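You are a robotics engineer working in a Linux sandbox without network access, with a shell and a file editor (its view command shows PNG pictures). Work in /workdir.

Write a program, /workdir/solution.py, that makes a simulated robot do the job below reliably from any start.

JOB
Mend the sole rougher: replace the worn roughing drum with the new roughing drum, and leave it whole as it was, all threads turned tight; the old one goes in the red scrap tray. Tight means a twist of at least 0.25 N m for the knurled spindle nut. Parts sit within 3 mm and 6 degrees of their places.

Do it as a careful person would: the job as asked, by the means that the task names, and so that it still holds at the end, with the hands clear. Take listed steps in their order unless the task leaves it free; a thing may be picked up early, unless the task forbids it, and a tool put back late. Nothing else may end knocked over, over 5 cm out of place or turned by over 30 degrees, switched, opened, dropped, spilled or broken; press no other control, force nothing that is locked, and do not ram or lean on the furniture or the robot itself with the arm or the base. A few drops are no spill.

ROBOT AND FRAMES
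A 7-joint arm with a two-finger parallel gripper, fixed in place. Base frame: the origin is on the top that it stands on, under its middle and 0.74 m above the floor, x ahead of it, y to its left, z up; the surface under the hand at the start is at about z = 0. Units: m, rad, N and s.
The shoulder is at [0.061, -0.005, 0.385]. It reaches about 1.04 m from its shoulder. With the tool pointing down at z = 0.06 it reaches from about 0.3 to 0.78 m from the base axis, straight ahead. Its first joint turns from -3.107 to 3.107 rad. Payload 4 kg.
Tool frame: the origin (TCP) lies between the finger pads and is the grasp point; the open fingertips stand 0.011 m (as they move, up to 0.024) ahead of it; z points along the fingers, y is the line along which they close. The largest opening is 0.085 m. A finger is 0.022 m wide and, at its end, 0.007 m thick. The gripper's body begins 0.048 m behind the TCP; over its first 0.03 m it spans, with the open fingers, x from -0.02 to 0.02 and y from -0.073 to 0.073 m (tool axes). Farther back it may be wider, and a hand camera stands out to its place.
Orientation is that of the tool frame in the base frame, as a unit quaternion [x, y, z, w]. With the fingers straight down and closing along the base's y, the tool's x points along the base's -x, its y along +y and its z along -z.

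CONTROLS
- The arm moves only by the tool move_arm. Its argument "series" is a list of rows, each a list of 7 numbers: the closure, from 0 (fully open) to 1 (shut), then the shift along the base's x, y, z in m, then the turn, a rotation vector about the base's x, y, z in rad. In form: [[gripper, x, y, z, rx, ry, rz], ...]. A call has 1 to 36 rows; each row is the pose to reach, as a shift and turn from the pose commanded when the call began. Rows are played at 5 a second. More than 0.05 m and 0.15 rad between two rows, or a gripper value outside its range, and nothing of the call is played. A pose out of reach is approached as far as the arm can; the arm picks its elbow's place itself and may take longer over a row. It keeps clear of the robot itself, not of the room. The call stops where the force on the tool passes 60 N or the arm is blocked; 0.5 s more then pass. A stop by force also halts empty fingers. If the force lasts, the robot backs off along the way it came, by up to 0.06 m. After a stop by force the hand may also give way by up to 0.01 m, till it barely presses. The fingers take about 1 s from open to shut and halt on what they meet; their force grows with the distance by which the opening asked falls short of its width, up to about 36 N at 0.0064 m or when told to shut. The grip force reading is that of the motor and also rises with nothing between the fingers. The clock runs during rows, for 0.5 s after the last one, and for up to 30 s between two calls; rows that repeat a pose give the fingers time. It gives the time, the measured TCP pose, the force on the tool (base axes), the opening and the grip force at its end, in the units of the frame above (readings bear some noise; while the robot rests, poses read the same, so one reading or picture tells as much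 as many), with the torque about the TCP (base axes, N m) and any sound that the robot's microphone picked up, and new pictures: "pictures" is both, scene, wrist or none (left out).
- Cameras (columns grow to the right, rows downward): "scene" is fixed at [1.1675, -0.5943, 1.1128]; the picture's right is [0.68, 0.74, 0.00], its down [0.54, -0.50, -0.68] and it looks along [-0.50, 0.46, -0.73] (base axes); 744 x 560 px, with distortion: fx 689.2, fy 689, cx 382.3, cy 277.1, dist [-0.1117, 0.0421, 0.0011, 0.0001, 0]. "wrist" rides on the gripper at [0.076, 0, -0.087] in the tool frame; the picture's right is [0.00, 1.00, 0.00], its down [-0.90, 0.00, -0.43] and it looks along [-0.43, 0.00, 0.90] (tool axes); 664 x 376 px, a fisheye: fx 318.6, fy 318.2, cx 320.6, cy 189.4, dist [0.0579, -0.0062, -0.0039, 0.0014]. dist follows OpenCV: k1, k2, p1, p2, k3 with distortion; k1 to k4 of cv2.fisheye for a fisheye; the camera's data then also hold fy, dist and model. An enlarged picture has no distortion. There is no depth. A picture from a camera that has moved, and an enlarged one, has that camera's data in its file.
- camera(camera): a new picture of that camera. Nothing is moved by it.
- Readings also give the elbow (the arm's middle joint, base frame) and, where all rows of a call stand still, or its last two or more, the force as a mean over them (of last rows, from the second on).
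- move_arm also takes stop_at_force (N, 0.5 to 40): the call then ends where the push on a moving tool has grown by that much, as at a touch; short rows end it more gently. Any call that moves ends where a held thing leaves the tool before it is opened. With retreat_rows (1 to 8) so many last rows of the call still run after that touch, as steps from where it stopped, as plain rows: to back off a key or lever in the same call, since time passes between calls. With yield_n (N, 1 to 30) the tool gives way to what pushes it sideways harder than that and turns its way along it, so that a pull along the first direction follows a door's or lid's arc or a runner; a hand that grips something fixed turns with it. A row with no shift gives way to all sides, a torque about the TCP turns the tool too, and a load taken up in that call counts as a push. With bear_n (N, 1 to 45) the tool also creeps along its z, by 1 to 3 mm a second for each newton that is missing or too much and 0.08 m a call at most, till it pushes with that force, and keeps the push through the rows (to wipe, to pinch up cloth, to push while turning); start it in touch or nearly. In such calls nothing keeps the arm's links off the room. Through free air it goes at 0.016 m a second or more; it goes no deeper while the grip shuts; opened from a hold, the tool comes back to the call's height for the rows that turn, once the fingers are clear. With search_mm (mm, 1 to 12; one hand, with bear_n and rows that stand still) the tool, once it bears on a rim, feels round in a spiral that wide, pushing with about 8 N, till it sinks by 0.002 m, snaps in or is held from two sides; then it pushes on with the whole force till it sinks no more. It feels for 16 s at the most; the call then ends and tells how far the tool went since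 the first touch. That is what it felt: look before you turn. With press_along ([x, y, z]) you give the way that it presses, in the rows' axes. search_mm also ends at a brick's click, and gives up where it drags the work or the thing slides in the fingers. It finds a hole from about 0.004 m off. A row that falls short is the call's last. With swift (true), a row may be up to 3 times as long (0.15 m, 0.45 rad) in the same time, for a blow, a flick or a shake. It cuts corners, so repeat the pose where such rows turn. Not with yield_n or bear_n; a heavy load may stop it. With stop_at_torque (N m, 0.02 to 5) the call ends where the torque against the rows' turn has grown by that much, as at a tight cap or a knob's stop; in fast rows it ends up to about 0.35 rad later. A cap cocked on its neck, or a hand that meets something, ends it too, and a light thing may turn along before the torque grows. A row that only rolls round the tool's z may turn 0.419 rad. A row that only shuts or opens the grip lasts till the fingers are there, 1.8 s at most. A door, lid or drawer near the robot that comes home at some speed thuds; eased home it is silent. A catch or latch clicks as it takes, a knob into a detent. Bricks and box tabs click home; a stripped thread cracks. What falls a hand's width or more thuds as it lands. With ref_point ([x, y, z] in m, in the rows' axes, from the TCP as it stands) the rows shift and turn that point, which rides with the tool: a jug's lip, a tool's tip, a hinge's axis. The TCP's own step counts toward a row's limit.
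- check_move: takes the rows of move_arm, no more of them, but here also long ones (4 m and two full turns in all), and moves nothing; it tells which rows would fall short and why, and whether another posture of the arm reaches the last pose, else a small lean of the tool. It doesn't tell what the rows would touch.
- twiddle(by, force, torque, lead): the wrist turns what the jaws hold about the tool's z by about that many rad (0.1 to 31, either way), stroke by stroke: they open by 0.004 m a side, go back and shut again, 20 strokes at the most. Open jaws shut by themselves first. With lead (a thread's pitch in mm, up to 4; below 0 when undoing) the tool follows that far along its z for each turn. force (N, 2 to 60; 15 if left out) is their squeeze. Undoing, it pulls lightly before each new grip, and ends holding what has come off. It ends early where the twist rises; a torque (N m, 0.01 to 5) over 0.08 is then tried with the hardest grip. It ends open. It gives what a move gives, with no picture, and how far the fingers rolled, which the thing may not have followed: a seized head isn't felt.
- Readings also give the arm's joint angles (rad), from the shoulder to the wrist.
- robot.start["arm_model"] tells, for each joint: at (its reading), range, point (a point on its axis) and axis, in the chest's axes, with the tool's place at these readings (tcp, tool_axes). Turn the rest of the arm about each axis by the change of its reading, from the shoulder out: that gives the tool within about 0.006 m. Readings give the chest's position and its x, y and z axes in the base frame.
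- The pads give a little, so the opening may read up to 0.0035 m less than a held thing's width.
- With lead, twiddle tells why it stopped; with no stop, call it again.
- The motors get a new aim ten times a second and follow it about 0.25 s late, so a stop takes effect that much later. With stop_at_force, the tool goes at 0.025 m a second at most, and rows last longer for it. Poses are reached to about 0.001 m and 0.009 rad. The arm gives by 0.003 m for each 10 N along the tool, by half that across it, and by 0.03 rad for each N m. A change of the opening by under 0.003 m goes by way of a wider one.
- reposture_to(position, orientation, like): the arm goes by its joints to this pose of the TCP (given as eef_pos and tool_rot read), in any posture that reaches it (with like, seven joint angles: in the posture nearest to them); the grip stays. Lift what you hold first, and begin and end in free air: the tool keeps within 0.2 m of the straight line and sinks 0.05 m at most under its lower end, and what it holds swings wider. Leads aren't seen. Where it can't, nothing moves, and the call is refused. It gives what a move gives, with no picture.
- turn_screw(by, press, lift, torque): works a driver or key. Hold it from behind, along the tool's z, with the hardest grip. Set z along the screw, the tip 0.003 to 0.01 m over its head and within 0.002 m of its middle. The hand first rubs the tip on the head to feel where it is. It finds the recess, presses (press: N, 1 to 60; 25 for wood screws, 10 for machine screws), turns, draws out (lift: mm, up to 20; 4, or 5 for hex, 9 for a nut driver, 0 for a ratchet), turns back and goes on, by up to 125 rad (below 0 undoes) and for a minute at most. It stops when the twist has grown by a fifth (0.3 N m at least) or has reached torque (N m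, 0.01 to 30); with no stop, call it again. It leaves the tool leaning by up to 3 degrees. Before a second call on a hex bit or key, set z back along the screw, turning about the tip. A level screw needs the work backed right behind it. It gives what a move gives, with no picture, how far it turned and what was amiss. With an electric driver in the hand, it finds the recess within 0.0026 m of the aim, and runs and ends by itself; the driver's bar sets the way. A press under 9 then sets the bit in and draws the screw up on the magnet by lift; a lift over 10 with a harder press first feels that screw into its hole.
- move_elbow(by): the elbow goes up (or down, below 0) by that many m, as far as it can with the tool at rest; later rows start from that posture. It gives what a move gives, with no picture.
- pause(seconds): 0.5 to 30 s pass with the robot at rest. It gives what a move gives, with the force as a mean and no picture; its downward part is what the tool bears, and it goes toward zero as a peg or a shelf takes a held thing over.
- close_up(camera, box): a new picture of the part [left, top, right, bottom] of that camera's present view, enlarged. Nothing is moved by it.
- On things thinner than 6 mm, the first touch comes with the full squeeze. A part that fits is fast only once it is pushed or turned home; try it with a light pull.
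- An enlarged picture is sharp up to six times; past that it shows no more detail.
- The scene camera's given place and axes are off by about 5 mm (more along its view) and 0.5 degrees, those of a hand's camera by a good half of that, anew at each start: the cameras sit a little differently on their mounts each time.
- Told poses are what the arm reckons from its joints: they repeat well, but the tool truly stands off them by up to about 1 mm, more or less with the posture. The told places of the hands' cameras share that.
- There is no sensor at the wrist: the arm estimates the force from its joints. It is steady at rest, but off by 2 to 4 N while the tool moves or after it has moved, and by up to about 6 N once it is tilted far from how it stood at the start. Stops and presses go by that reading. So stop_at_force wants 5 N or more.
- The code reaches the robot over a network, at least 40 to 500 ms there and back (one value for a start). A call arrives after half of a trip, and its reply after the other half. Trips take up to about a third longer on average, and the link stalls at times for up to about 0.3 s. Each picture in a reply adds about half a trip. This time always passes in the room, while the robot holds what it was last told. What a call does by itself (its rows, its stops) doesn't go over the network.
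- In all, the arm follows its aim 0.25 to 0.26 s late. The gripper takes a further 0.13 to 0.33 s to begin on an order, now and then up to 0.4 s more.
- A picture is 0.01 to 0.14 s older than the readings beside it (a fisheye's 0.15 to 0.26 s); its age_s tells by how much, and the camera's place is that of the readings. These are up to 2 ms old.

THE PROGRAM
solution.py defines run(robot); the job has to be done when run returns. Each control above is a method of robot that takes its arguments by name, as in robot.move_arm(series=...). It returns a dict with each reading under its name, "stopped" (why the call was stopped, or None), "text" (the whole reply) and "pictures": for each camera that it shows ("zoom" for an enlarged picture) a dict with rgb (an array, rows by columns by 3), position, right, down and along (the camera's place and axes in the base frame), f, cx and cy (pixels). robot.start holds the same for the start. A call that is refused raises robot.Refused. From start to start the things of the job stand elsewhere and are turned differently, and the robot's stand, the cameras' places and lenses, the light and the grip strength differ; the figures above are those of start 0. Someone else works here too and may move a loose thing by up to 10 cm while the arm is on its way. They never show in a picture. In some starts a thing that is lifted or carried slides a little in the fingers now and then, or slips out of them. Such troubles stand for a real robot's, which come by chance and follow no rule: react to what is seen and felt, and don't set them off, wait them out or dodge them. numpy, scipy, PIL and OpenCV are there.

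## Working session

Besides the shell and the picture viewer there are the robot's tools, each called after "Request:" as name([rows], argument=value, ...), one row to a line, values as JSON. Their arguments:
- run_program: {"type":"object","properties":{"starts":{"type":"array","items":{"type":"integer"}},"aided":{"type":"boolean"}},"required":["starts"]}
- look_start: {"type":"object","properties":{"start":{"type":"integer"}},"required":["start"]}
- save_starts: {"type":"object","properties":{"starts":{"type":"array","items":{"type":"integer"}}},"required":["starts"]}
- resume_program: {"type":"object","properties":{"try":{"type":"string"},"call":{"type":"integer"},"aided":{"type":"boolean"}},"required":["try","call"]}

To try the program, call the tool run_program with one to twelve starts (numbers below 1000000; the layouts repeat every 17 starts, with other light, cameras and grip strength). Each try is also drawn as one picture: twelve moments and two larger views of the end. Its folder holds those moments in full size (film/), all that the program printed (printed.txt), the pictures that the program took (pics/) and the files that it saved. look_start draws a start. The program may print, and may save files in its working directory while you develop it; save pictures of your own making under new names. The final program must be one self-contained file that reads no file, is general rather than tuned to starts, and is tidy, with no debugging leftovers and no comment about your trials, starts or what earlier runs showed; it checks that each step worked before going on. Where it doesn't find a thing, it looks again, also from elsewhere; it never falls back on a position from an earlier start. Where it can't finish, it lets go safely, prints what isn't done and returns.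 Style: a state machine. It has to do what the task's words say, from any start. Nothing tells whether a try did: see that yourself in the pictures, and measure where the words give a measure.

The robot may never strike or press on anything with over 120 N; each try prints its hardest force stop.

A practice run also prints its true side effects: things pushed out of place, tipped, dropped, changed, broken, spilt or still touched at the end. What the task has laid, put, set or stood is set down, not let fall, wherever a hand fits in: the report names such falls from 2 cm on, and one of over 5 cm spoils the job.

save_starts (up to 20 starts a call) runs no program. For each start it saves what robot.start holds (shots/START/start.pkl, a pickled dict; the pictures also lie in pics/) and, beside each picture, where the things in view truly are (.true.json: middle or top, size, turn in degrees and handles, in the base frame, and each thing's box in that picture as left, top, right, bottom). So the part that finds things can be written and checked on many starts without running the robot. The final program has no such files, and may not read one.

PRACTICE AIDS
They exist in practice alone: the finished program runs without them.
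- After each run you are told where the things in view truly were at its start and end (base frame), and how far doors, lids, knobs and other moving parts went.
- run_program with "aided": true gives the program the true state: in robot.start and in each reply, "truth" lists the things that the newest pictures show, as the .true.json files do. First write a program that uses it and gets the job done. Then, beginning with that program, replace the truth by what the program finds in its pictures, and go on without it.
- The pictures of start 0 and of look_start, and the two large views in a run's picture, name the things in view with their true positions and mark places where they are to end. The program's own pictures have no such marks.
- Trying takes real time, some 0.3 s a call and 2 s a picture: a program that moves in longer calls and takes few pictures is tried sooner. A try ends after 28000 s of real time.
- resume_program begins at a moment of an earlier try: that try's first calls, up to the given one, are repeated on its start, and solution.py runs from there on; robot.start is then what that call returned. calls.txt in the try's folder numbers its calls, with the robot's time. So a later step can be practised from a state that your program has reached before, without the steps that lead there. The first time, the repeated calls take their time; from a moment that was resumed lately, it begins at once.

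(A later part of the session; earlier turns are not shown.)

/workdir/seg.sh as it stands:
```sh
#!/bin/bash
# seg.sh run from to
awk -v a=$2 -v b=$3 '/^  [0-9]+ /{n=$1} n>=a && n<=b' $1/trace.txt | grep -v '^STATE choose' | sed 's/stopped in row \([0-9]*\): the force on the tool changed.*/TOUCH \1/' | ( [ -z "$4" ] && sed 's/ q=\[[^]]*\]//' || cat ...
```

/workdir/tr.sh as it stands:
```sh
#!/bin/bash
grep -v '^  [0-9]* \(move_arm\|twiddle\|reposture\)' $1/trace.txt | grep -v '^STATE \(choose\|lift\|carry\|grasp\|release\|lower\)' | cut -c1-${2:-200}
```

Request:
run_program(starts=[204,205,210,211,212,213,214,215,216,217,218,219], aided=true)

```text
start 204: the program ran to its end; ended at 845 s after 222 calls; force stops 0; side effects: none; picture: runs/028_start204/film.png
truly, at the start (base frame, m): new roughing drum middle [0.633, -0.118, 0.018], turned -74.0 degrees; brass brush middle [0.47, -0.005, 0.104], turned 0.0 degrees; clamp flange middle [0.47, -0.005, 0.122], turned 0.0 degrees; spindle guard middle [0.47, 0.008, 0.107], turned 0.0 degrees; knurled spindle nut middle [0.47, -0.005, 0.137], turned 0.0 degrees; worn roughing drum middle [0.47, -0.005, 0.06], turned 0.0 degrees; red scrap tray top [0.72, 0.052, 0.004], turned 14.0 degrees
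truly, at the end (base frame, m): new roughing drum middle [0.469, -0.005, 0.06], turned 108.0 degrees; brass brush middle [0.469, -0.006, 0.104], turned 12.0 degrees; clamp flange middle [0.469, -0.006, 0.122], turned -1.0 degrees; spindle guard middle [0.47, 0.007, 0.107], turned 0.0 degrees; knurled spindle nut middle [0.47, -0.005, 0.137], turned 161.0 degrees; worn roughing drum middle [0.721, 0.05, 0.022], turned 30.0 degrees; red scrap tray top [0.721, 0.052, 0.004], turned 14.0 degrees; leaflet middle [0.485, 0.279, 0.133], turned 3.0 degrees; red scrap tray middle [0.721, 0.052, 0.02], turned 14.0 degrees
call 153 grasp (clamp flange): the fingers have not closed on it
The sole rougher is mended.
cpu 26

start 205: the program ran to its end; ended at 803 s after 224 calls; force stops 0; side effects: none; picture: runs/028_start205/film.png
truly, at the start (base frame, m): new roughing drum middle [0.505, -0.136, 0.018], turned -64.0 degrees; brass brush middle [0.37, -0.005, 0.104], turned 0.0 degrees; clamp flange middle [0.37, -0.005, 0.122], turned 0.0 degrees; spindle guard middle [0.37, 0.008, 0.107], turned 0.0 degrees; knurled spindle nut middle [0.37, -0.005, 0.137], turned 0.0 degrees; worn roughing drum middle [0.37, -0.005, 0.06], turned 0.0 degrees; red scrap tray top [0.742, -0.086, 0.004], turned 27.0 degrees
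truly, at the end (base frame, m): new roughing drum middle [0.371, -0.005, 0.06], turned -6.0 degrees; brass brush middle [0.37, -0.005, 0.104], turned -1.0 degrees; clamp flange middle [0.37, -0.005, 0.122], turned -1.0 degrees; spindle guard middle [0.37, 0.008, 0.107], turned 0.0 degrees; knurled spindle nut middle [0.37, -0.005, 0.137], turned 150.0 degrees; worn roughing drum middle [0.744, -0.085, 0.022], turned -150.0 degrees; red scrap tray top [0.743, -0.086, 0.004], turned 27.0 degrees; leaflet middle [0.36, 0.201, 0.133], turned 2.0 degrees
call 70 lift (spacer): it has left the fingers
The sole rougher is mended.
cpu 21

start 210: the program ran to its end; ended at 808 s after 207 calls; force stops 0; side effects: none; picture: runs/028_start210/film.png
truly, at the start (base frame, m): new roughing drum middle [0.564, -0.364, 0.018], turned 69.0 degrees; brass brush middle [0.42, -0.205, 0.104], turned 0.0 degrees; clamp flange middle [0.42, -0.205, 0.122], turned 0.0 degrees; spindle guard middle [0.42, -0.192, 0.107], turned 0.0 degrees; knurled spindle nut middle [0.42, -0.205, 0.137], turned 0.0 degrees; worn roughing drum middle [0.42, -0.205, 0.06], turned 0.0 degrees; red scrap tray top [0.616, -0.127, 0.004], turned 36.0 degrees
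truly, at the end (base frame, m): new roughing drum middle [0.42, -0.205, 0.06], turned -111.0 degrees; brass brush middle [0.419, -0.205, 0.104], turned 5.0 degrees; clamp flange middle [0.42, -0.205, 0.122], turned 4.0 degrees; spindle guard middle [0.42, -0.192, 0.107], turned 0.0 degrees; knurled spindle nut middle [0.42, -0.205, 0.137], turned 155.0 degrees; worn roughing drum middle [0.615, -0.125, 0.022], turned -30.0 degrees; red scrap tray top [0.616, -0.127, 0.004], turned 36.0 degrees; red scrap tray middle [0.616, -0.127, 0.02], turned 36.0 degrees; leaflet middle [0.495, 0.122, 0.133], turned -3.0 degrees
The sole rougher is mended.
cpu 15

start 211: the program ran to its end; ended at 769 s after 220 calls; force stops 0; side effects: none; picture: runs/028_start211/film.png
truly, at the start (base frame, m): new roughing drum middle [0.384, 0.068, 0.018], turned 172.0 degrees; brass brush middle [0.42, -0.055, 0.104], turned 0.0 degrees; clamp flange middle [0.42, -0.055, 0.122], turned 0.0 degrees; spindle guard middle [0.42, -0.042, 0.107], turned 0.0 degrees; knurled spindle nut middle [0.42, -0.055, 0.137], turned 0.0 degrees; worn roughing drum middle [0.42, -0.055, 0.06], turned 0.0 degrees; red scrap tray top [0.653, -0.039, 0.004], turned 168.0 degrees; leaflet middle [0.444, 0.276, 0.133], turned 1.0 degrees; red scrap tray middle [0.653, -0.039, 0.02], turned 168.0 degrees
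truly, at the end (base frame, m): new roughing drum middle [0.42, -0.055, 0.06], turned 113.0 degrees; brass brush middle [0.419, -0.055, 0.104], turned 1.0 degrees; clamp flange middle [0.42, -0.054, 0.122], turned -8.0 degrees; spindle guard middle [0.42, -0.042, 0.107], turned 0.0 degrees; knurled spindle nut middle [0.42, -0.055, 0.137], turned 165.0 degrees; worn roughing drum middle [0.652, -0.038, 0.022], turned 90.0 degrees; red scrap tray top [0.654, -0.04, 0.004], turned 168.0 degrees; red scrap tray middle [0.654, -0.04, 0.02], turned 168.0 degrees; leaflet middle [0.444, 0.276, 0.133], turned 1.0 degrees
call 151 lift (clamp flange): it has left the fingers
The sole rougher is mended.
cpu 19

start 212: the program ran to its end; ended at 772 s after 204 calls; force stops 0; side effects: none; picture: runs/028_start212/film.png
truly, at the start (base frame, m): new roughing drum middle [0.493, -0.186, 0.018], turned 62.0 degrees; brass brush middle [0.37, -0.055, 0.104], turned 0.0 degrees; clamp flange middle [0.37, -0.055, 0.122], turned 0.0 degrees; spindle guard middle [0.37, -0.042, 0.107], turned 0.0 degrees; knurled spindle nut middle [0.37, -0.055, 0.137], turned 0.0 degrees; worn roughing drum middle [0.37, -0.055, 0.06], turned 0.0 degrees; red scrap tray top [0.687, -0.109, 0.004], turned -142.0 degrees; leaflet middle [0.34, 0.198, 0.133], turned 10.0 degrees
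truly, at the end (base frame, m): new roughing drum middle [0.37, -0.055, 0.06], turned 115.0 degrees; brass brush middle [0.371, -0.055, 0.104], turned 3.0 degrees; clamp flange middle [0.37, -0.055, 0.122], turned 1.0 degrees; spindle guard middle [0.37, -0.042, 0.107], turned 0.0 degrees; knurled spindle nut middle [0.37, -0.055, 0.137], turned -87.0 degrees; worn roughing drum middle [0.686, -0.11, 0.022], turned -120.0 degrees; red scrap tray top [0.689, -0.109, 0.004], turned -142.0 degrees; leaflet middle [0.34, 0.198, 0.133], turned 10.0 degrees
The sole rougher is mended.
cpu 14

start 213: the program ran to its end; ended at 738 s after 198 calls; force stops 0; side effects: none; picture: runs/028_start213/film.png
truly, at the start (base frame, m): new roughing drum middle [0.393, -0.175, 0.018], turned -88.0 degrees; brass brush middle [0.37, -0.055, 0.104], turned 0.0 degrees; clamp flange middle [0.37, -0.055, 0.122], turned 0.0 degrees; spindle guard middle [0.37, -0.042, 0.107], turned 0.0 degrees; knurled spindle nut middle [0.37, -0.055, 0.137], turned 0.0 degrees; worn roughing drum middle [0.37, -0.055, 0.06], turned 0.0 degrees; red scrap tray top [0.582, -0.179, 0.004], turned 176.0 degrees; red scrap tray middle [0.582, -0.179, 0.02], turned 176.0 degrees
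truly, at the end (base frame, m): new roughing drum middle [0.371, -0.055, 0.06], turned -44.0 degrees; brass brush middle [0.37, -0.055, 0.104], turned 0.0 degrees; clamp flange middle [0.369, -0.055, 0.122], turned -2.0 degrees; spindle guard middle [0.37, -0.042, 0.107], turned 0.0 degrees; knurled spindle nut middle [0.37, -0.055, 0.137], turned 146.0 degrees; worn roughing drum middle [0.582, -0.181, 0.022], turned -75.0 degrees; red scrap tray top [0.583, -0.179, 0.004], turned 176.0 degrees; leaflet middle [0.461, 0.164, 0.133], turned 6.0 degrees; red scrap tray middle [0.583, -0.179, 0.02], turned 176.0 degrees
The sole rougher is mended.
cpu 14

start 214: the program ran to its end; ended at 766 s after 200 calls; force stops 0; side effects: none; picture: runs/028_start214/film.png
truly, at the start (base frame, m): new roughing drum middle [0.62, -0.01, 0.018], turned 159.0 degrees; brass brush middle [0.32, 0.145, 0.104], turned 0.0 degrees; clamp flange middle [0.32, 0.145, 0.122], turned 0.0 degrees; spindle guard middle [0.32, 0.158, 0.107], turned 0.0 degrees; knurled spindle nut middle [0.32, 0.145, 0.137], turned 0.0 degrees; worn roughing drum middle [0.32, 0.145, 0.06], turned 0.0 degrees; red scrap tray top [0.6, 0.207, 0.004], turned 19.0 degrees
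truly, at the end (base frame, m): new roughing drum middle [0.32, 0.145, 0.06], turned -106.0 degrees; brass brush middle [0.32, 0.145, 0.104], turned -7.0 degrees; clamp flange middle [0.32, 0.145, 0.122], turned -8.0 degrees; spindle guard middle [0.32, 0.158, 0.107], turned 0.0 degrees; knurled spindle nut middle [0.32, 0.145, 0.137], turned 125.0 degrees; worn roughing drum middle [0.6, 0.209, 0.022], turned 75.0 degrees; red scrap tray top [0.6, 0.207, 0.004], turned 19.0 degrees; leaflet middle [0.183, 0.385, 0.133], turned -18.0 degrees; red scrap tray middle [0.6, 0.207, 0.02], turned 19.0 degrees
The sole rougher is mended.
cpu 15

start 215: the program ran to its end; ended at 828 s after 225 calls; force stops 0; side effects: none; picture: runs/028_start215/film.png
truly, at the start (base frame, m): new roughing drum middle [0.814, -0.196, 0.018], turned 143.0 degrees; brass brush middle [0.42, -0.155, 0.104], turned 0.0 degrees; clamp flange middle [0.42, -0.155, 0.122], turned 0.0 degrees; spindle guard middle [0.42, -0.142, 0.107], turned 0.0 degrees; knurled spindle nut middle [0.42, -0.155, 0.137], turned 0.0 degrees; worn roughing drum middle [0.42, -0.155, 0.06], turned 0.0 degrees; red scrap tray top [0.597, -0.209, 0.004], turned 179.0 degrees; leaflet middle [0.453, 0.07, 0.133], turned -18.0 degrees
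truly, at the end (base frame, m): new roughing drum middle [0.42, -0.156, 0.06], turned -113.0 degrees; brass brush middle [0.42, -0.155, 0.104], turned -39.0 degrees; clamp flange middle [0.42, -0.155, 0.122], turned 3.0 degrees; spindle guard middle [0.42, -0.143, 0.107], turned 0.0 degrees; knurled spindle nut middle [0.42, -0.155, 0.137], turned 172.0 degrees; worn roughing drum middle [0.597, -0.211, 0.022], turned -56.0 degrees; red scrap tray top [0.598, -0.209, 0.004], turned 179.0 degrees; leaflet middle [0.453, 0.07, 0.133], turned -18.0 degrees; red scrap tray middle [0.598, -0.209, 0.02], turned 179.0 degrees
call 191 lift (guard): it has left the fingers
The sole rougher is mended.
cpu 27

start 216: the program ran to its end; ended at 1312 s after 329 calls; force stops 0; side effects: none; picture: runs/028_start216/film.png
truly, at the start (base frame, m): new roughing drum middle [0.538, -0.026, 0.018], turned 121.0 degrees; brass brush middle [0.32, 0.145, 0.104], turned 0.0 degrees; clamp flange middle [0.32, 0.145, 0.122], turned 0.0 degrees; spindle guard middle [0.32, 0.158, 0.107], turned 0.0 degrees; knurled spindle nut middle [0.32, 0.145, 0.137], turned 0.0 degrees; worn roughing drum middle [0.32, 0.145, 0.06], turned 0.0 degrees; red scrap tray top [0.541, 0.121, 0.004], turned -9.0 degrees
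truly, at the end (base frame, m): new roughing drum middle [0.538, -0.026, 0.018], turned 121.0 degrees; brass brush middle [0.32, 0.145, 0.104], turned 0.0 degrees; clamp flange middle [0.32, 0.145, 0.122], turned 0.0 degrees; spindle guard middle [0.421, -0.002, 0.073], turned 0.0 degrees; knurled spindle nut middle [0.804, 0.524, 0.018], turned 115.0 degrees; worn roughing drum middle [0.32, 0.145, 0.06], turned 0.0 degrees; red scrap tray top [0.541, 0.121, 0.004], turned -9.0 degrees; leaflet middle [0.239, 0.359, 0.133], turned -6.0 degrees
call 37 carry (spindle nut): it has left the fingers
call 79 approach (spindle nut): it is not where it was
call 109 approach (spindle nut): it is not where it was
call 162 approach (spindle nut): it cannot be reached
call 213 approach (spindle nut): it cannot be reached
call 231 approach (spindle nut): it is not where it was
call 244 approach (spindle nut): it cannot be reached
call 271 approach (spindle nut): it cannot be reached
call 284 approach (spindle nut): it cannot be reached
call 314 approach (spindle nut): it is not where it was
call 327 approach (spindle nut): it cannot be reached
Not done: the spindle nut is not laid aside.
Not done: the clamp flange is not laid aside.
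Not done: the brass brush is not laid aside.
Not done: the spacer is not laid aside.
Not done: the worn drum is not put in the scrap tray.
Not done: the new drum is not fitted to the machine.
Not done: the spacer is not fitted to the machine.
Not done: the brass brush is not fitted to the machine.
Not done: the clamp flange is not fitted to the machine.
Not done: the spindle nut is not fitted to the machine.
Not done: the guard is not fitted to the machine.
cpu 589

start 217: the program ran to its end; ended at 828 s after 207 calls; force stops 0; side effects: none; picture: runs/028_start217/film.png
truly, at the start (base frame, m): new roughing drum middle [0.592, -0.395, 0.018], turned -122.0 degrees; brass brush middle [0.42, -0.205, 0.104], turned 0.0 degrees; clamp flange middle [0.42, -0.205, 0.122], turned 0.0 degrees; spindle guard middle [0.42, -0.192, 0.107], turned 0.0 degrees; knurled spindle nut middle [0.42, -0.205, 0.137], turned 0.0 degrees; worn roughing drum middle [0.42, -0.205, 0.06], turned 0.0 degrees; red scrap tray top [0.701, -0.207, 0.004], turned 171.0 degrees
truly, at the end (base frame, m): new roughing drum middle [0.42, -0.205, 0.06], turned -66.0 degrees; brass brush middle [0.42, -0.205, 0.104], turned 4.0 degrees; clamp flange middle [0.42, -0.205, 0.122], turned -9.0 degrees; spindle guard middle [0.42, -0.192, 0.107], turned 0.0 degrees; knurled spindle nut middle [0.42, -0.205, 0.137], turned 152.0 degrees; worn roughing drum middle [0.7, -0.207, 0.022], turned -180.0 degrees; red scrap tray top [0.701, -0.207, 0.004], turned 171.0 degrees; leaflet middle [0.454, 0.036, 0.133], turned -13.0 degrees; red scrap tray middle [0.701, -0.207, 0.02], turned 171.0 degrees
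The sole rougher is mended.
cpu 14

start 218: the program crashed; ended at 1180 s after 400 calls; force stops 0; side effects: none; picture: runs/028_start218/film.png
truly, at the start (base frame, m): new roughing drum middle [0.641, -0.337, 0.018], turned -46.0 degrees; brass brush middle [0.47, -0.155, 0.104], turned 0.0 degrees; clamp flange middle [0.47, -0.155, 0.122], turned 0.0 degrees; spindle guard middle [0.47, -0.142, 0.107], turned 0.0 degrees; knurled spindle nut middle [0.47, -0.155, 0.137], turned 0.0 degrees; worn roughing drum middle [0.47, -0.155, 0.06], turned 0.0 degrees; red scrap tray top [0.692, -0.114, 0.004], turned 123.0 degrees
truly, at the end (base frame, m): new roughing drum middle [0.469, -0.155, 0.06], turned 15.0 degrees; brass brush middle [0.469, -0.155, 0.104], turned -5.0 degrees; clamp flange middle [0.5, -0.015, 0.006], turned 15.0 degrees; spindle guard middle [0.27, -0.293, 0.073], turned 0.0 degrees; knurled spindle nut middle [0.471, -0.316, 0.009], turned 149.0 degrees; worn roughing drum middle [0.693, -0.114, 0.022], turned -132.0 degrees; red scrap tray top [0.693, -0.114, 0.004], turned 123.0 degrees; red scrap tray middle [0.693, -0.114, 0.02], turned 123.0 degrees; leaflet middle [0.567, 0.178, 0.133], turned -1.0 degrees
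mp flange): it is not seen where it was put
call 79 approach (clamp flange): it cannot be reached
call 146 carry (worn drum): stopped in row 16: the arm was blocked (forearm on something outside); the commanded pose is now the measured one
call 156 carry (worn drum): stopped in row 16: the arm was blocked (forearm on something outside); the commanded pose is now the measured one
call 229 approach (clamp flange): it is not where it was
call 260 approach (clamp flange): it is not where it was
call 288 approach (clamp flange): it cannot be reached
call 316 approach (clamp flange): it cannot be reached
call 348 approach (clamp flange): it is not where it was
call 380 approach (clamp flange): it is not where it was
Traceback (most recent call last):
  File "solution.py", line 1436, in run
    tap=_Tap(robot); _hook(tap); m=Mending(tap); m.run(); tap.say('END',m.steps==[]); print('cpu %.0f'%_time.process_time())
                                                 ~~~~~^^
  File "solution.py", line 801, in run
    state = getattr(self, state.name.lower())()
  File "solution.py", line 1412, in g
    r=f(self,*a,**k)
  File "solution.py", line 1348, in hunt
    found.append(self.examine(lead.pose))
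                 ~~~~~~~~~~~~^^^^^^^^^^^
  File "solution.py", line 1032, in examine
    views = [self.look_over(middle, middle[2] + part.shape.radius + 0.09, roll) for roll in (1.3, 0, -1.3)]
             ~~~~~~~~~~~~~~^^^^^^^^^^^^^^^^^^^^^^^^^^^^^^^^^^^^^^^^^^^^^^^^^^^^
  File "solution.py", line 901, in look_over
    self.travel(tool)
    ~~~~~~~~~~~^^^^^^
  File "solution.py", line 891, in travel
    self.arm.travel(target, ON_TABLE + self.bodies(), load)
    ~~~~~~~~~~~~~~~^^^^^^^^^^^^^^^^^^^^^^^^^^^^^^^^^^^^^^^^
  File "solution.py", line 680, in travel
    self.play(self.route(target, spheres, bodies))
    ~~~~~~~~~^^^^^^^^^^^^^^^^^^^^^^^^^^^^^^^^^^^^^
  File "solution.py", line 592, in play
    stopped = self.order("move_arm", series=self.rows(batch), **options)
  File "solution.py", line 577, in order
    self.reading = getattr(self.robot, control)(**arguments)
                   ~~~~~~~~~~~~~~~~~~~~~~~~~~~~^^^^^^^^^^^^^
  File "solution.py", line 1396, in call
    assert s.n<_LIMIT,'too many calls'
           ^^^^^^^^^^
AssertionError: too many calls

start 219: the program ran to its end; ended at 769 s after 197 calls; force stops 0; side effects: none; picture: runs/028_start219/film.png
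truly, at the start (base frame, m): new roughing drum middle [0.513, -0.067, 0.018], turned 141.0 degrees; brass brush middle [0.449, -0.159, 0.104], turned 135.0 degrees; clamp flange middle [0.449, -0.159, 0.122], turned 135.0 degrees; spindle guard middle [0.44, -0.168, 0.107], turned 135.0 degrees; knurled spindle nut middle [0.449, -0.159, 0.137], turned 135.0 degrees; worn roughing drum middle [0.449, -0.159, 0.06], turned 135.0 degrees; red scrap tray top [0.368, 0.015, 0.004], turned 127.0 degrees; leaflet middle [0.3, -0.345, 0.133], turned 127.0 degrees; red scrap tray middle [0.368, 0.015, 0.02], turned 127.0 degrees
truly, at the end (base frame, m): new roughing drum middle [0.45, -0.159, 0.06], turned 97.0 degrees; brass brush middle [0.449, -0.159, 0.104], turned 126.0 degrees; clamp flange middle [0.449, -0.159, 0.122], turned 126.0 degrees; spindle guard middle [0.44, -0.169, 0.107], turned 135.0 degrees; knurled spindle nut middle [0.449, -0.159, 0.137], turned -158.0 degrees; worn roughing drum middle [0.369, 0.014, 0.022], turned 175.0 degrees; red scrap tray top [0.368, 0.014, 0.004], turned 127.0 degrees; leaflet middle [0.3, -0.345, 0.133], turned 127.0 degrees; red scrap tray middle [0.368, 0.014, 0.02], turned 127.0 degrees
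The sole rougher is mended.
cpu 14
```

```bash
cd /workdir; ./seg.sh runs/028_start216 28 41 q; ./tr.sh runs/028_start216 | sed -n 10,50p; echo ======; ./tr.sh runs/028_start218 170| sed -n 1,110p
```

```text
  28 move_arm[1] t=61.3 p=[0.3209, 0.1454, 0.1842] F=[-0.8, 1.0, 0.5] w=0.0545 g=0.1 q=[0.04, 0.46, -0.6, 2.28, 0.52, 0.53, -0.52] 
  29 move_arm[6] t=63.1 p=[0.321, 0.1454, 0.1544] F=[-0.1, 0.4, -0.2] w=0.0545 g=0.1 q=[0.13, 0.53, -0.49, 2.31, 0.61, 0.42, -0.61] 
STATE unscrew spindle nut laid aside
  30 twiddle[0] t=126.0 p=[0.3204, 0.1449, 0.1584] F=[0.0, 1.2, -0.2] w=0.0554 g=0.0 q=[-0.28, 0.88, -1.23, 2.3, 1.19, 0.92, 2.78] ['fingers rolled: -13.439', 'strokes: 5']
  31 twiddle[0] t=198.3 p=[0.3203, 0.145, 0.1624] F=[-0.5, 0.9, 0.4] w=0.0545 g=0.0 q=[-0.28, 0.84, -1.2, 2.29, 1.14, 0.88, 2.83] ['fingers rolled: -12.566', 'strokes: 5']
  32 twiddle[0] t=267.4 p=[0.3203, 0.145, 0.1714] F=[0.0, 0.7, -0.5] w=0.036 g=40.9 q=[-0.31, 0.82, -1.22, 2.29, 1.11, 0.87, 2.88] ['fingers rolled: -12.566', 'strokes: 5', 'stopped: it has come off its thread and is still held']
  33 move_arm[3] t=268.6 p=[0.3202, 0.145, 0.1713] F=[0.2, 0.8, -0.6] w=0.036 g=40.5 q=[-0.31, 0.82, -1.22, 2.29, 1.11, 0.87, 2.88] 
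  34 move_arm[20] t=273.1 p=[0.3209, 0.1451, 0.1736] F=[0.5, 0.8, -0.4] w=0.036 g=41.1 q=[-0.0, 0.52, -0.68, 2.3, 0.67, 0.52, 1.11] 
  35 move_arm[16] t=276.9 p=[0.3218, 0.1455, 0.1753] F=[1.1, 0.8, -1.3] w=0.036 g=40.6 q=[0.36, 0.42, -0.18, 2.3, 0.18, 0.43, -0.16] 
STATE lift spindle nut laid aside
  36 move_arm[1] t=277.7 p=[0.321, 0.1448, 0.1865] F=[-0.7, 1.0, -0.6] w=0.036 g=40.8 q=[0.35, 0.39, -0.2, 2.29, 0.16, 0.47, -0.14] 
STATE carry spindle nut laid aside
  37 move_arm[11] t=279.7 p=[0.477, 0.2332, 0.1509] F=[0.6, 1.9, 1.6] w=0.029 g=0.0 q=[0.4, 0.73, -0.17, 1.72, 0.17, 0.7, -0.13] ['stopped in row 8: the held thing left the tool; the commanded pose is now the measured one']
SETBACK State.CARRY Dropped('it has left the fingers')
STATE hunt spindle nut laid aside
  38 move_arm[3] t=281.5 p=[0.4756, 0.2323, 0.1493] F=[-0.2, 1.1, 0.4] w=0.0413 g=0.0 q=[0.4, 0.73, -0.17, 1.73, 0.17, 0.7, -0.13] 
  39 move_arm[4] t=282.8 p=[0.4753, 0.2331, 0.2194] F=[-0.2, 0.9, -0.1] w=0.0413 g=0.0 q=[0.38, 0.61, -0.19, 1.67, 0.14, 0.88, -0.11] 
  40 move_arm[11] t=285.6 p=[0.4761, 0.2329, 0.3793] F=[-0.3, 0.3, 0.7] w=0.0851 g=0.0 q=[0.57, 0.42, 0.1, 1.4, -0.04, 1.32, -1.16] 
  41 move_arm[2 wrist] t=286.6 p=[0.4761, 0.2328, 0.3788] F=[-0.7, 0.4, 0.6] w=0.0851 g=0.0 q=[0.57, 0.43, 0.1, 1.4, -0.04, 1.32, -1.16] 
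  grip cost 0.54 [0.51, 0.47, 0.0, 2.32, 0.0, 0.35, 0.01]
STATE unscrew spindle nut laid aside
SETBACK State.CARRY Dropped('it has left the fingers')
STATE hunt spindle nut laid aside
  FALLEN hunt spindle nut 0.55 err=[-424.6 -301.2   16.8] lean=86.6/90 yaw=-9.1
  FALLEN hunt spindle nut 0.46 err=[-423.9 -303.4   23.9] lean=101.5/90 yaw=8.2
  FALLEN hunt spindle nut 0.38 err=[-360.3 -333.6   -4.7] lean=58.6/90 yaw=-8.6
  FALLEN hunt spindle nut 0.36 err=[-516.3 -394.5   30.7] lean=87.2/90 yaw=-16.4
STATE approach spindle nut laid aside
  SIGHT approach spindle nut 0.68 err=[-516.2 -300.7   23. ] lean=105.2/90 yaw=9.0
  SIGHT approach spindle nut 0.81 err=[-520.1 -297.4   24.2] lean=108.9/90 yaw=9.5
  SIGHT approach spindle nut 0.66 err=[-533.7 -259.8   24. ] lean=110.1/90 yaw=9.5
  SIGHT approach spindle nut 0.34 err=[-677.  -245.9   24.8] lean=109.3/90 yaw=9.5
SETBACK State.APPROACH Setback('it is not where it was')
STATE hunt spindle nut laid aside
  FALLEN hunt spindle nut 0.69 err=[-337.7 -357.5   -1.3] lean=59.3/90 yaw=-6.4
  FALLEN hunt spindle nut 0.37 err=[-333.4 -393.7    1.2] lean=89.6/90 yaw=-5.1
  FALLEN hunt spindle nut 0.45 err=[-365.  -403.2   -1.5] lean=105.9/90 yaw=3.3
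  FALLEN hunt spindle nut 0.36 err=[-332.3 -388.9    0.9] lean=90.9/90 yaw=-0.7
STATE approach spindle nut laid aside
  SIGHT approach spindle nut 0.33 err=[-362.6 -308.3   -2.3] lean=105.0/90 yaw=5.6
SETBACK State.APPROACH Setback('it is not where it was')
STATE hunt spindle nut laid aside
  UNWIND
  FALLEN hunt spindle nut 0.57 err=[-324.8 -357.3   14.2] lean=94.3/90 yaw=-17.4
  FALLEN hunt spindle nut 0.37 err=[-291.8 -327.1    2.1] lean=92.8/90 yaw=9.0
  FALLEN hunt spindle nut 0.35 err=[-334.1 -403.4   16.8] lean=90.8/90 yaw=-3.0
  FALLEN hunt spindle nut 0.36 err=[-364.5 -391.1   -1.3] lean=114.3/90 yaw=-6.3
  FALLEN hunt spindle nut 0.58 err=[-339.4 -428.2   -0.9] lean=83.8/90 yaw=-17.2
  FALLEN hunt spindle nut 0.46 err=[-336.3 -428.2   -3.5] lean=91.2/90 yaw=17.3
  FALLEN hunt spindle nut 0.45 err=[-420.1 -305.5   16. ] lean=100.3/90 yaw=-11.1
  FALLEN hunt spindle nut 0.41 err=[-325.3 -355.3    3.2] lean=91.2/90 yaw=-16.9
STATE approach spindle nut laid aside
SETBACK State.APPROACH Setback('it cannot be reached')
STATE hunt spindle nut laid aside
  FALLEN hunt spindle nut 0.60 err=[-322.3 -355.9    3. ] lean=91.0/90 yaw=-16.9
  FALLEN hunt spindle nut 0.39 err=[-331.6 -383.4   -1.9] lean=91.6/90 yaw=5.6
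  FALLEN hunt spindle nut 0.36 err=[-518.6 -305.5   -2.2] lean=81.9/90 yaw=12.2
  FALLEN hunt spindle nut 0.38 err=[-328.7 -370.2   16.5] lean=88.9/90 yaw=14.6
  UNWIND
  FALLEN hunt spindle nut 0.63 err=[-332.  -421.3   12.3] lean=91.9/90 yaw=10.3
======
STATE survey guard laid aside
  CAL [ 469.8 -154.9    0. ] 0.01 [0.7 3.5 3.9] [0.03, -0.04, 0.03] err=[-0.2  0.  -1.4] lean=0.0/0 yaw=0.0
  SURVEY tray [ 692.  -112.6   -0.7] leaflet [566.7 181.4  -1.6] drum [ 641.6 -336.8   -1.7]
STATE approach guard laid aside
  grip cost 0.10 [-0.34, 0.58, 0.0, 1.86, 0.0, 0.71, 0.34]
  HELD carry guard 0.79 shift=[-0.6 -0.5 -0.5] err=[ 0.   0.2 -1. ] lean=0.5/0 yaw=-0.0
  SIGHT release guard 0.82 err=[-0.2  0.7 -1.5] lean=0.0/0 yaw=-0.1
STATE approach spindle nut laid aside
  grip cost 0.44 [-0.36, 0.65, 0.0, 1.87, 0.0, 0.62, 0.1]
STATE unscrew spindle nut laid aside
  HELD carry spindle nut 0.69 shift=[-1.  -0.2  3.3] err=[-0.7  0.9 -1.8] lean=0.3/0 yaw=1.2
  SIGHT release spindle nut 0.75 err=[-0.5  0.3 -1.3] lean=0.0/0 yaw=17.9
STATE approach clamp flange laid aside
  grip cost 0.08 [-0.36, 0.68, 0.0, 1.88, 0.0, 0.59, 0.1]
  HELD carry clamp flange 0.16 shift=[0. 0. 0.] err=[ 0.1 -0.2 -0.9] lean=0.4/1
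  SIGHT release clamp flange 0.00 none
SETBACK State.RELEASE Setback('it is not seen where it was put')
STATE hunt clamp flange laid aside
  FALLEN hunt clamp flange 0.85 err=[-0.5 -0.1  1.5] lean=4.0/0
  FALLEN hunt clamp flange 0.45 err=[-0.   0.4 -0.9] lean=1.0/0
  FALLEN hunt clamp flange 0.39 err=[-51.  103.7  16.4] lean=85.5/0
  FALLEN hunt clamp flange 0.45 err=[-87.3 -69.1   9.9] lean=96.1/0
STATE approach clamp flange laid aside
SETBACK State.APPROACH Setback('it cannot be reached')
STATE hunt clamp flange laid aside
  FALLEN hunt clamp flange 0.87 err=[-0.2  0.1 -2.3] lean=2.5/0
  FALLEN hunt clamp flange 0.45 err=[-0.1  0.4 -0.5] lean=0.7/0
  FALLEN hunt clamp flange 0.34 err=[ 32.2 -64.6  15.9] lean=90.0/0
  FALLEN hunt clamp flange 0.27 err=[ 23.1 -67.3  40.3] lean=86.6/0
STATE approach brass brush laid aside
  grip cost 0.01 [-0.36, 0.7, 0.0, 1.88, 0.0, 0.56, 0.1]
  HELD carry brass brush 0.56 shift=[ 0.8 -0.5 -2.2] err=[0.7 0.2 1.5] lean=0.6/0
  SIGHT release brass brush 0.76 err=[-0.1 -0.1 -0.8] lean=0.0/0
STATE approach spacer laid aside
  grip cost 0.79 [-0.36, 0.76, 0.0, 1.89, 0.0, 0.49, 0.1]
  HELD carry spacer 0.83 shift=[-0.1  0.1  0.9] err=[-0.2  0.7 -1.3] lean=0.5/0
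  SIGHT release spacer 0.81 err=[ 0.8 -0.  -0.6] lean=0.0/0
STATE approach worn drum put in the scrap tray
  grip cost 2.07 [-0.75, 1.01, 0.0, 1.68, -0.71, 0.9, 2.63]
  HELD carry worn drum 0.93 shift=[-0.4 -0.3  0.4] err=[ 0.4  0.5 -1.2] lean=0.3/0
SETBACK State.CARRY Hindered('stopped in row 16: the arm was blocked (forearm on something outside); the commanded pose is now the measured one')
  HELD carry worn drum 0.89 shift=[-2.2  0.3  3.1] err=[-0.6  1.1 -1. ] lean=0.4/2
SETBACK State.CARRY Hindered('stopped in row 16: the arm was blocked (forearm on something outside); the commanded pose is now the measured one')
  UNWIND
  HELD carry worn drum 0.94 shift=[ 0.1 -0.2  0.1] err=[-0.2  0.7 -1.5] lean=0.2/2
  HELD carry worn drum 0.93 shift=[-0.8 -0.1  0.6] err=[-0.2  0.8  0.2] lean=0.3/3
  HELD lower worn drum 0.92 shift=[ 0.   0.1 -0.1] err=[-0.7  1.3  0.3] lean=0.5/2
  SIGHT release worn drum 0.81 err=[-0.2  0.5 -2. ] lean=0.0/0
STATE approach new drum fitted to the machine
  SIGHT approach new drum 0.80 err=[ 0.4  0.1 -0.8] lean=0.0/0
  SIGHT approach new drum 0.86 err=[ 0.2 -0.1 -0.4] lean=0.0/0
  grip cost 1.36 [-0.76, 1.17, 0.0, 1.42, -1.25, 0.53, 2.09]
  HELD carry new drum 0.95 shift=[-0.2  0.5  1. ] err=[0.3 0.1 0.2] lean=0.2/0
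  SIGHT release new drum 0.87 err=[ 0.6  0.1 -0.9] lean=1.1/0
STATE approach spacer fitted to the machine
  SIGHT approach spacer 0.92 err=[ 0.8  0.1 -0.4] lean=0.0/0
  SIGHT approach spacer 0.76 err=[ 0.4 -0.1 -0.8] lean=0.0/0
  grip cost 0.72 [-0.03, 1.03, 0.0, 1.54, 0.0, 0.57, 0.04]
  HELD carry spacer 0.73 shift=[ 0.6 -0.1  0. ] err=[-0.2  0.4 -1.1] lean=0.7/0
  SIGHT release spacer 0.79 err=[0.6 0.4 0.3] lean=0.9/0
STATE approach brass brush fitted to the machine
  SIGHT approach brass brush 0.80 err=[-0.  -0.2 -0.4] lean=0.0/0
  SIGHT approach brass brush 0.66 err=[-0.2 -0.2 -0.9] lean=0.0/0
  grip cost 0.02 [-0.53, 1.08, 0.0, 1.34, 0.0, 0.72, 0.01]
  HELD carry brass brush 0.52 shift=[ 1.  -0.6 -0.4] err=[0.9 0.6 0.5] lean=0.8/0
  SIGHT release brass brush 0.77 err=[ 0.6 -0.   0. ] lean=0.4/0
STATE approach clamp flange fitted to the machine
  SIGHT approach clamp flange 0.34 err=[ 0.3  0.5 -0.1] lean=0.0/0
SETBACK State.APPROACH Setback('it is not where it was')
STATE hunt clamp flange fitted to the machine
  FALLEN hunt clamp flange 0.86 err=[-0.5  0.1  1.5] lean=4.8/0
  FALLEN hunt clamp flange 0.45 err=[ 0.   0.4 -0.5] lean=1.2/0
  FALLEN hunt clamp flange 0.37 err=[-88.4 -63.   11.9] lean=87.0/0
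  FALLEN hunt clamp flange 0.45 err=[-78.  -69.1  11.9] lean=95.8/0
STATE approach clamp flange fitted to the machine
  SIGHT approach clamp flange 0.28 err=[-8.9 12.4 10.9] lean=84.2/0
SETBACK State.APPROACH Setback('it is not where it was')
STATE hunt clamp flange fitted to the machine
  FALLEN hunt clamp flange 0.85 err=[-0.2  0.  -1.4] lean=2.3/0
  FALLEN hunt clamp flange 0.47 err=[ 0.1  0.4 -0.5] lean=0.7/0
  FALLEN hunt clamp flange 0.48 err=[-85.8 -68.4   9.6] lean=99.5/0
  FALLEN hunt clamp flange 0.33 err=[ 29.5 -64.   16. ] lean=88.5/0
STATE approach clamp flange fitted to the machine
SETBACK State.APPROACH Setback('it cannot be reached')
STATE hunt clamp flange fitted to the machine
  UNWIND
  FALLEN hunt clamp flange 0.85 err=[-0.4 -0.3 -1.2] lean=2.4/0
  FALLEN hunt clamp flange 0.44 err=[-0.   0.4 -0.7] lean=0.6/0
  FALLEN hunt clamp flange 0.30 err=[  56.2 -106.6   43.8] lean=89.6/0
  FALLEN hunt clamp flange 0.44 err=[-97.7 -68.4   9.2] lean=99.1/0
STATE approach clamp flange fitted to the machine
SETBACK State.APPROACH Setback('it cannot be reached')
STATE hunt clamp flange fitted to the machine
  FALLEN hunt clamp flange 0.86 err=[-0.1 -0.1 -1.5] lean=3.1/0
  FALLEN hunt clamp flange 0.45 err=[ 0.   0.5 -0.6] lean=0.8/0
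  FALLEN hunt clamp flange 0.35 err=[  55.9 -106.2   36.4] lean=89.5/0
  FALLEN hunt clamp flange 0.45 err=[-83.  -67.7  10.9] lean=99.0/0
STATE approach clamp flange fitted to the machine
  SIGHT approach clamp flange 0.49 err=[ 0.2  0.7 -0.4] lean=0.0/0
  SIGHT approach clamp flange 0.00 none
SETBACK State.APPROACH Setback('it is not where it was')
STATE hunt clamp flange fitted to the machine
  UNWIND
  FALLEN hunt clamp flange 0.86 err=[-0.4  0.1  0.3] lean=4.0/0
  FALLEN hunt clamp flange 0.48 err=[-0.   0.2 -1. ] lean=1.2/0
  FALLEN hunt clamp flange 0.37 err=[ 58.2 -94.3  19. ] lean=98.4/0
  FALLEN hunt clamp flange 0.27 err=[ -4.1 -60.2  11. ] lean=95.1/0
STATE approach clamp flange fitted to the machine
  SIGHT approach clamp flange 0.49 err=[ 0.1  0.6 -0.7] lean=0.0/0
  SIGHT approach clamp flange 0.00 none
```

```bash
cd /workdir && ./seg.sh runs/028_start218 132 160 q; echo; ./seg.sh runs/028_start204 143 172
```

```text
  132 move_arm[15] t=509.5 p=[0.4514, -0.2226, 0.1602] F=[2.2, -0.6, -2.5] w=0.0686 g=0.0 q=[-0.92, 0.88, -0.11, 1.58, -0.48, 1.09, 2.45] 
STATE grasp worn drum put in the scrap tray
  grip cost 2.07 [-0.75, 1.01, 0.0, 1.68, -0.71, 0.9, 2.63]
  133 move_arm[3] t=510.9 p=[0.4638, -0.1798, 0.0951] F=[1.1, -0.6, -1.9] w=0.0686 g=0.0 q=[-0.87, 0.98, -0.15, 1.66, -0.52, 0.9, 2.48] 
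  134 move_arm[7] t=513.1 p=[0.4675, -0.1626, 0.0704] F=[1.7, -0.6, -2.4] w=0.0686 g=0.0 q=[-0.84, 1.02, -0.16, 1.68, -0.55, 0.83, 2.5] 
  135 move_arm[3] t=515.8 p=[0.4677, -0.1627, 0.0707] F=[2.6, -0.5, -2.0] w=0.0512 g=25.5 q=[-0.84, 1.02, -0.16, 1.68, -0.55, 0.83, 2.5] 
STATE lift worn drum put in the scrap tray
  136 move_arm[8] t=518.2 p=[0.4678, -0.1631, 0.1888] F=[1.9, -0.4, -2.7] w=0.0512 g=25.5 q=[-0.83, 0.78, -0.14, 1.68, -0.51, 1.04, 2.37] 
STATE carry worn drum put in the scrap tray
  137 move_arm[20] t=523.0 p=[0.5532, -0.1842, 0.1379] F=[1.5, 0.2, -3.3] w=0.0512 g=25.8 q=[0.23, 0.94, 0.7, 1.58, -0.31, 0.79, 0.09] 
  138 move_arm[8] t=525.5 p=[0.6878, -0.1064, 0.1722] F=[0.4, -0.1, -1.9] w=0.0512 g=25.7 q=[0.61, 1.1, 1.01, 1.53, -0.58, 0.57, -0.7] 
  139 move_arm[1] t=526.5 p=[0.688, -0.1059, 0.172] F=[-1.0, 1.4, -1.7] w=0.0512 g=25.7 q=[0.61, 1.09, 1.01, 1.53, -0.58, 0.57, -0.7] 
  140 move_arm[2 wrist] t=527.7 p=[0.688, -0.1058, 0.1722] F=[-1.0, 1.2, -1.5] w=0.0512 g=25.4 q=[0.61, 1.09, 1.01, 1.53, -0.58, 0.57, -0.7] 
  HELD carry worn drum 0.93 shift=[-0.4 -0.3  0.4] err=[ 0.4  0.5 -1.2] lean=0.3/0
  141 move_arm[8] t=530.4 p=[0.6903, -0.112, 0.3797] F=[2.6, 1.2, -2.4] w=0.0512 g=25.7 q=[0.04, 0.96, 0.93, 0.55, -0.74, 1.81, -0.97] 
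  142 move_arm[2 wrist] t=531.6 p=[0.6907, -0.1121, 0.3801] F=[1.4, 0.4, -1.9] w=0.0512 g=26.0 q=[0.04, 0.96, 0.93, 0.55, -0.74, 1.8, -0.97] 
  143 move_arm[20] t=536.6 p=[0.6902, -0.112, 0.3799] F=[1.4, 0.4, -1.7] w=0.0512 g=25.9 q=[-0.02, 0.91, 0.6, 0.56, -0.46, 1.74, 1.24] 
  144 move_arm[1] t=537.7 p=[0.69, -0.1129, 0.38] F=[1.0, 1.0, -2.1] w=0.0512 g=25.7 q=[-0.02, 0.92, 0.61, 0.56, -0.48, 1.74, 1.36] 
  145 move_arm[2 both] t=538.9 p=[0.6901, -0.1127, 0.3802] F=[1.4, 0.2, -2.3] w=0.0512 g=25.6 q=[-0.02, 0.92, 0.61, 0.56, -0.48, 1.74, 1.36] 
  146 move_arm[16] t=544.4 p=[0.6882, -0.1091, 0.1013] F=[0.4, -0.7, 1.1] w=0.0505 g=23.6 q=[0.64, 1.3, 1.11, 1.56, -1.02, 0.55, -0.41] ['the forearm leant on something, up to 46 N', 'hardest press of base, trunk or arm so far: 38 N', 'stops so far: 1', 'stopped in row 16: the arm was blocked (forearm on something outside); the 
SETBACK State.CARRY Hindered('stopped in row 16: the arm was blocked (forearm on something outside); the commanded pose is now the measured one')
STATE lift worn drum put in the scrap tray
  147 move_arm[4] t=546.1 p=[0.6888, -0.109, 0.1579] F=[0.1, -1.9, 2.3] w=0.0505 g=23.6 q=[0.66, 1.21, 1.18, 1.56, -0.94, 0.63, -0.43] ['the forearm leant on something, up to 22 N', 'hardest press of base, trunk or arm so far: 38 N', 'stops so far: 1']
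STATE carry worn drum put in the scrap tray
  148 move_arm[1] t=547.1 p=[0.6852, -0.1167, 0.1744] F=[1.0, 0.6, 0.0] w=0.0505 g=23.3 q=[0.67, 1.21, 1.23, 1.54, -0.89, 0.69, -0.49] ['the forearm leant on something, up to 50 N', 'hardest press of base, trunk or arm so far: 50 N', 'stops so far: 1']
  149 move_arm[1] t=548.1 p=[0.6854, -0.1157, 0.174] F=[-0.5, 2.2, -2.0] w=0.0505 g=23.7 q=[0.67, 1.21, 1.23, 1.53, -0.89, 0.7, -0.5] ['the forearm leant on something, up to 62 N', 'hardest press of base, trunk or arm so far: 62 N', 'stops so far: 1']
  150 move_arm[2 wrist] t=549.4 p=[0.6854, -0.116, 0.1742] F=[0.2, 1.9, -1.5] w=0.0505 g=23.2 q=[0.67, 1.21, 1.23, 1.53, -0.89, 0.7, -0.5] ['the forearm leant on something, up to 57 N', 'hardest press of base, trunk or arm so far: 62 N', 'stops so far: 1']
  HELD carry worn drum 0.89 shift=[-2.2  0.3  3.1] err=[-0.6  1.1 -1. ] lean=0.4/2
  151 move_arm[8] t=552.3 p=[0.6895, -0.103, 0.376] F=[1.2, 0.8, -3.8] w=0.0505 g=23.5 q=[0.11, 0.99, 1.16, 0.62, -0.92, 1.83, -0.89] ['the forearm leant on something, up to 57 N', 'hardest press of base, trunk or arm so far: 62 N', 'stops so far: 1']
  152 move_arm[2 wrist] t=553.7 p=[0.6901, -0.1024, 0.3767] F=[2.4, 0.4, -3.1] w=0.0505 g=23.7 q=[0.11, 0.99, 1.16, 0.61, -0.92, 1.83, -0.89] ['hardest press of base, trunk or arm so far: 62 N', 'stops so far: 1']
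  153 move_arm[20] t=558.7 p=[0.6902, -0.1071, 0.3782] F=[0.7, 0.1, -2.5] w=0.0505 g=23.1 q=[0.04, 0.94, 0.86, 0.58, -0.68, 1.78, 1.31] ['hardest press of base, trunk or arm so far: 62 N', 'stops so far: 1']
  154 move_arm[1] t=559.8 p=[0.6909, -0.1096, 0.3789] F=[1.5, 0.7, -2.4] w=0.0505 g=23.0 q=[0.04, 0.95, 0.89, 0.57, -0.7, 1.78, 1.43] ['hardest press of base, trunk or arm so far: 62 N', 'stops so far: 1']
  155 move_arm[2 both] t=561.0 p=[0.6908, -0.1097, 0.3787] F=[2.0, 0.2, -1.9] w=0.0505 g=23.5 q=[0.04, 0.95, 0.89, 0.57, -0.7, 1.78, 1.43] ['hardest press of base, trunk or arm so far: 62 N', 'stops so far: 1']
  156 move_arm[16] t=566.2 p=[0.6893, -0.1103, 0.1314] F=[0.5, 3.0, -4.0] w=0.0505 g=23.5 q=[0.65, 1.27, 1.22, 1.59, -1.19, 0.66, -0.05] ['the forearm leant on something, up to 48 N', 'hardest press of base, trunk or arm so far: 62 N', 'stops so far: 2', 'stopped in row 16: the arm was blocked (forearm on something outside); the
SETBACK State.CARRY Hindered('stopped in row 16: the arm was blocked (forearm on something outside); the commanded pose is now the measured one')
STATE lift worn drum put in the scrap tray
  157 move_arm[4] t=567.8 p=[0.6897, -0.1093, 0.186] F=[-0.3, 1.5, -0.6] w=0.0505 g=23.1 q=[0.67, 1.2, 1.29, 1.58, -1.09, 0.74, -0.09] ['the forearm leant on something, up to 28 N', 'hardest press of base, trunk or arm so far: 62 N', 'stops so far: 2']
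STATE carry worn drum put in the scrap tray
  158 move_arm[2] t=569.2 p=[0.6903, -0.1147, 0.1905] F=[-0.2, 4.2, -3.9] w=0.0505 g=23.0 q=[0.67, 1.21, 1.32, 1.56, -1.08, 0.77, -0.21] ['the forearm leant on something, up to 60 N', 'hardest press of base, trunk or arm so far: 62 N', 'stops so far: 3', 'stopped in row 2: the arm was blocked (forearm on something outside); the 
  UNWIND
  159 move_arm[12] t=572.5 p=[0.6903, -0.1154, 0.4285] F=[0.0, 1.3, -2.0] w=0.0505 g=23.8 q=[0.66, 0.94, 1.57, 1.23, -0.78, 1.22, -0.33] ['the forearm leant on something, up to 16 N', 'hardest press of base, trunk or arm so far: 62 N', 'stops so far: 3']
  160 reposture_to[0] t=577.4 p=[0.4732, -0.0747, 0.4265] F=[2.2, 1.0, -2.9] w=0.0505 g=23.0 q=[-0.18, 0.27, 0.01, 1.48, -0.0, 1.4, -0.0] ['hardest press of base, trunk or arm so far: 62 N', 'stops so far: 3']

  143 move_arm[3] t=489.7 p=[0.4672, -0.0059, 0.129] F=[-0.8, -1.7, -2.1] w=0.0493 g=0.0 
  144 move_arm[5] t=491.4 p=[0.4656, -0.0059, 0.1995] F=[-0.3, -1.4, -2.5] w=0.0493 g=0.1 
  145 move_arm[2 wrist] t=492.6 p=[0.4656, -0.0057, 0.199] F=[0.1, -1.5, -2.3] w=0.0493 g=0.1 
  SIGHT release brass brush 0.70 err=[-0.6  0.7 -0.1] lean=0.7/0
STATE approach clamp flange fitted to the machine
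  146 move_arm[7] t=495.0 p=[0.5075, 0.1249, 0.1445] F=[-0.1, -1.0, 1.2] w=0.0592 g=0.1 
  147 move_arm[1] t=496.0 p=[0.5075, 0.1245, 0.145] F=[0.0, -0.1, 1.3] w=0.0592 g=0.1 
  148 move_arm[2 wrist] t=497.1 p=[0.5075, 0.1245, 0.145] F=[0.0, 0.5, 1.5] w=0.0592 g=0.0 
  SIGHT approach clamp flange 0.68 err=[-0.7  0.7 -0.2] lean=0.0/0
  149 move_arm[3] t=498.6 p=[0.5076, 0.1245, 0.0644] F=[0.8, -0.1, -1.3] w=0.0592 g=0.1 
  150 move_arm[2 wrist] t=499.8 p=[0.5074, 0.1245, 0.0648] F=[0.1, 0.2, -1.8] w=0.0592 g=0.1 
  SIGHT approach clamp flange 0.66 err=[-0.5  0.6 -0.2] lean=0.0/0
STATE grasp clamp flange fitted to the machine
  grip cost 0.14 [0.27, 0.96, 0.0, 1.79, 0.0, 0.39, 0.48]
  151 move_arm[1] t=501.0 p=[0.5077, 0.1247, 0.0551] F=[-1.7, -0.3, 0.8] w=0.0592 g=0.0 
  152 move_arm[7] t=503.1 p=[0.5078, 0.1244, 0.0247] F=[1.1, -0.8, 1.1] w=0.0592 g=0.1 
  153 move_arm[3] t=504.9 p=[0.5077, 0.1243, 0.0248] F=[2.0, -1.9, 0.4] w=0.0352 g=0.0 
SETBACK State.GRASP Setback('the fingers have not closed on it')
STATE hunt clamp flange fitted to the machine
  154 move_arm[3] t=506.6 p=[0.5077, 0.1243, 0.0247] F=[2.1, -2.2, 0.5] w=0.0473 g=0.0 
  155 move_arm[4] t=508.2 p=[0.5068, 0.1243, 0.0953] F=[-2.2, -2.0, -0.5] w=0.0473 g=0.0 
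  156 move_arm[15] t=512.0 p=[0.5076, 0.1246, 0.3797] F=[-0.6, -1.4, 0.2] w=0.0853 g=0.0 
  157 move_arm[2 wrist] t=513.1 p=[0.5076, 0.1246, 0.3796] F=[-0.6, -0.9, 0.7] w=0.0853 g=0.0 
  158 move_arm[20] t=518.1 p=[0.5079, 0.1251, 0.3799] F=[0.7, -2.6, 1.2] w=0.0853 g=0.0 
  159 move_arm[1] t=519.0 p=[0.5075, 0.125, 0.3807] F=[1.1, -0.2, 0.2] w=0.0853 g=0.1 
  160 move_arm[2 both] t=520.1 p=[0.5078, 0.1249, 0.3803] F=[1.0, 0.0, -0.6] w=0.0853 g=0.1 
  FALLEN hunt clamp flange 0.85 err=[-1.1 -0.2  1.2] lean=5.4/0
  161 move_arm[8] t=530.8 p=[0.5664, 0.1084, 0.1181] F=[-1.1, -1.5, -0.2] w=0.0853 g=0.0 
  162 move_arm[2 wrist] t=532.0 p=[0.5663, 0.1083, 0.1186] F=[-0.9, -2.0, -0.8] w=0.0853 g=0.0 
  163 move_arm[12] t=535.3 p=[0.5666, 0.1085, 0.1186] F=[0.6, 0.8, -0.9] w=0.0853 g=0.1 
  164 move_arm[2 wrist] t=536.4 p=[0.5673, 0.1084, 0.1191] F=[0.7, 0.8, -0.3] w=0.0853 g=0.0 
  165 move_arm[12] t=539.7 p=[0.5674, 0.1093, 0.1184] F=[-0.9, 0.0, -0.1] w=0.0853 g=0.0 
  166 move_arm[2 wrist] t=540.9 p=[0.5674, 0.1095, 0.1189] F=[-1.1, -0.5, 0.0] w=0.0853 g=0.1 
  FALLEN hunt clamp flange 0.80 err=[-1.3  0.8 -0.3] lean=1.5/0
STATE approach clamp flange fitted to the machine
  167 move_arm[16] t=547.2 p=[0.5667, 0.1097, 0.1457] F=[-1.0, -1.6, -3.2] w=0.0592 g=0.1 
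  168 move_arm[1] t=548.1 p=[0.5667, 0.1095, 0.1454] F=[-0.3, -0.4, -2.5] w=0.0592 g=0.0 
  169 move_arm[2 wrist] t=549.3 p=[0.5667, 0.1095, 0.1455] F=[-0.5, -0.6, -2.6] w=0.0592 g=0.1 
  SIGHT approach clamp flange 0.84 err=[-1.4  0.7 -0.6] lean=0.0/0
  170 move_arm[3] t=550.8 p=[0.5664, 0.1097, 0.0642] F=[0.1, -1.9, 0.5] w=0.0592 g=0.0 
  171 move_arm[2 wrist] t=552.0 p=[0.5668, 0.1098, 0.0652] F=[-0.2, -2.4, -0.3] w=0.0592 g=0.0 
  SIGHT approach clamp flange 0.70 err=[-1.2  1.  -0.3] lean=0.0/0
STATE grasp clamp flange fitted to the machine
  grip cost 0.15 [0.21, 1.02, 0.0, 1.59, 0.0, 0.53, 0.52]
  172 move_arm[1] t=553.1 p=[0.5676, 0.1099, 0.0548] F=[-0.9, -1.8, 0.4] w=0.0592 g=0.1 
```

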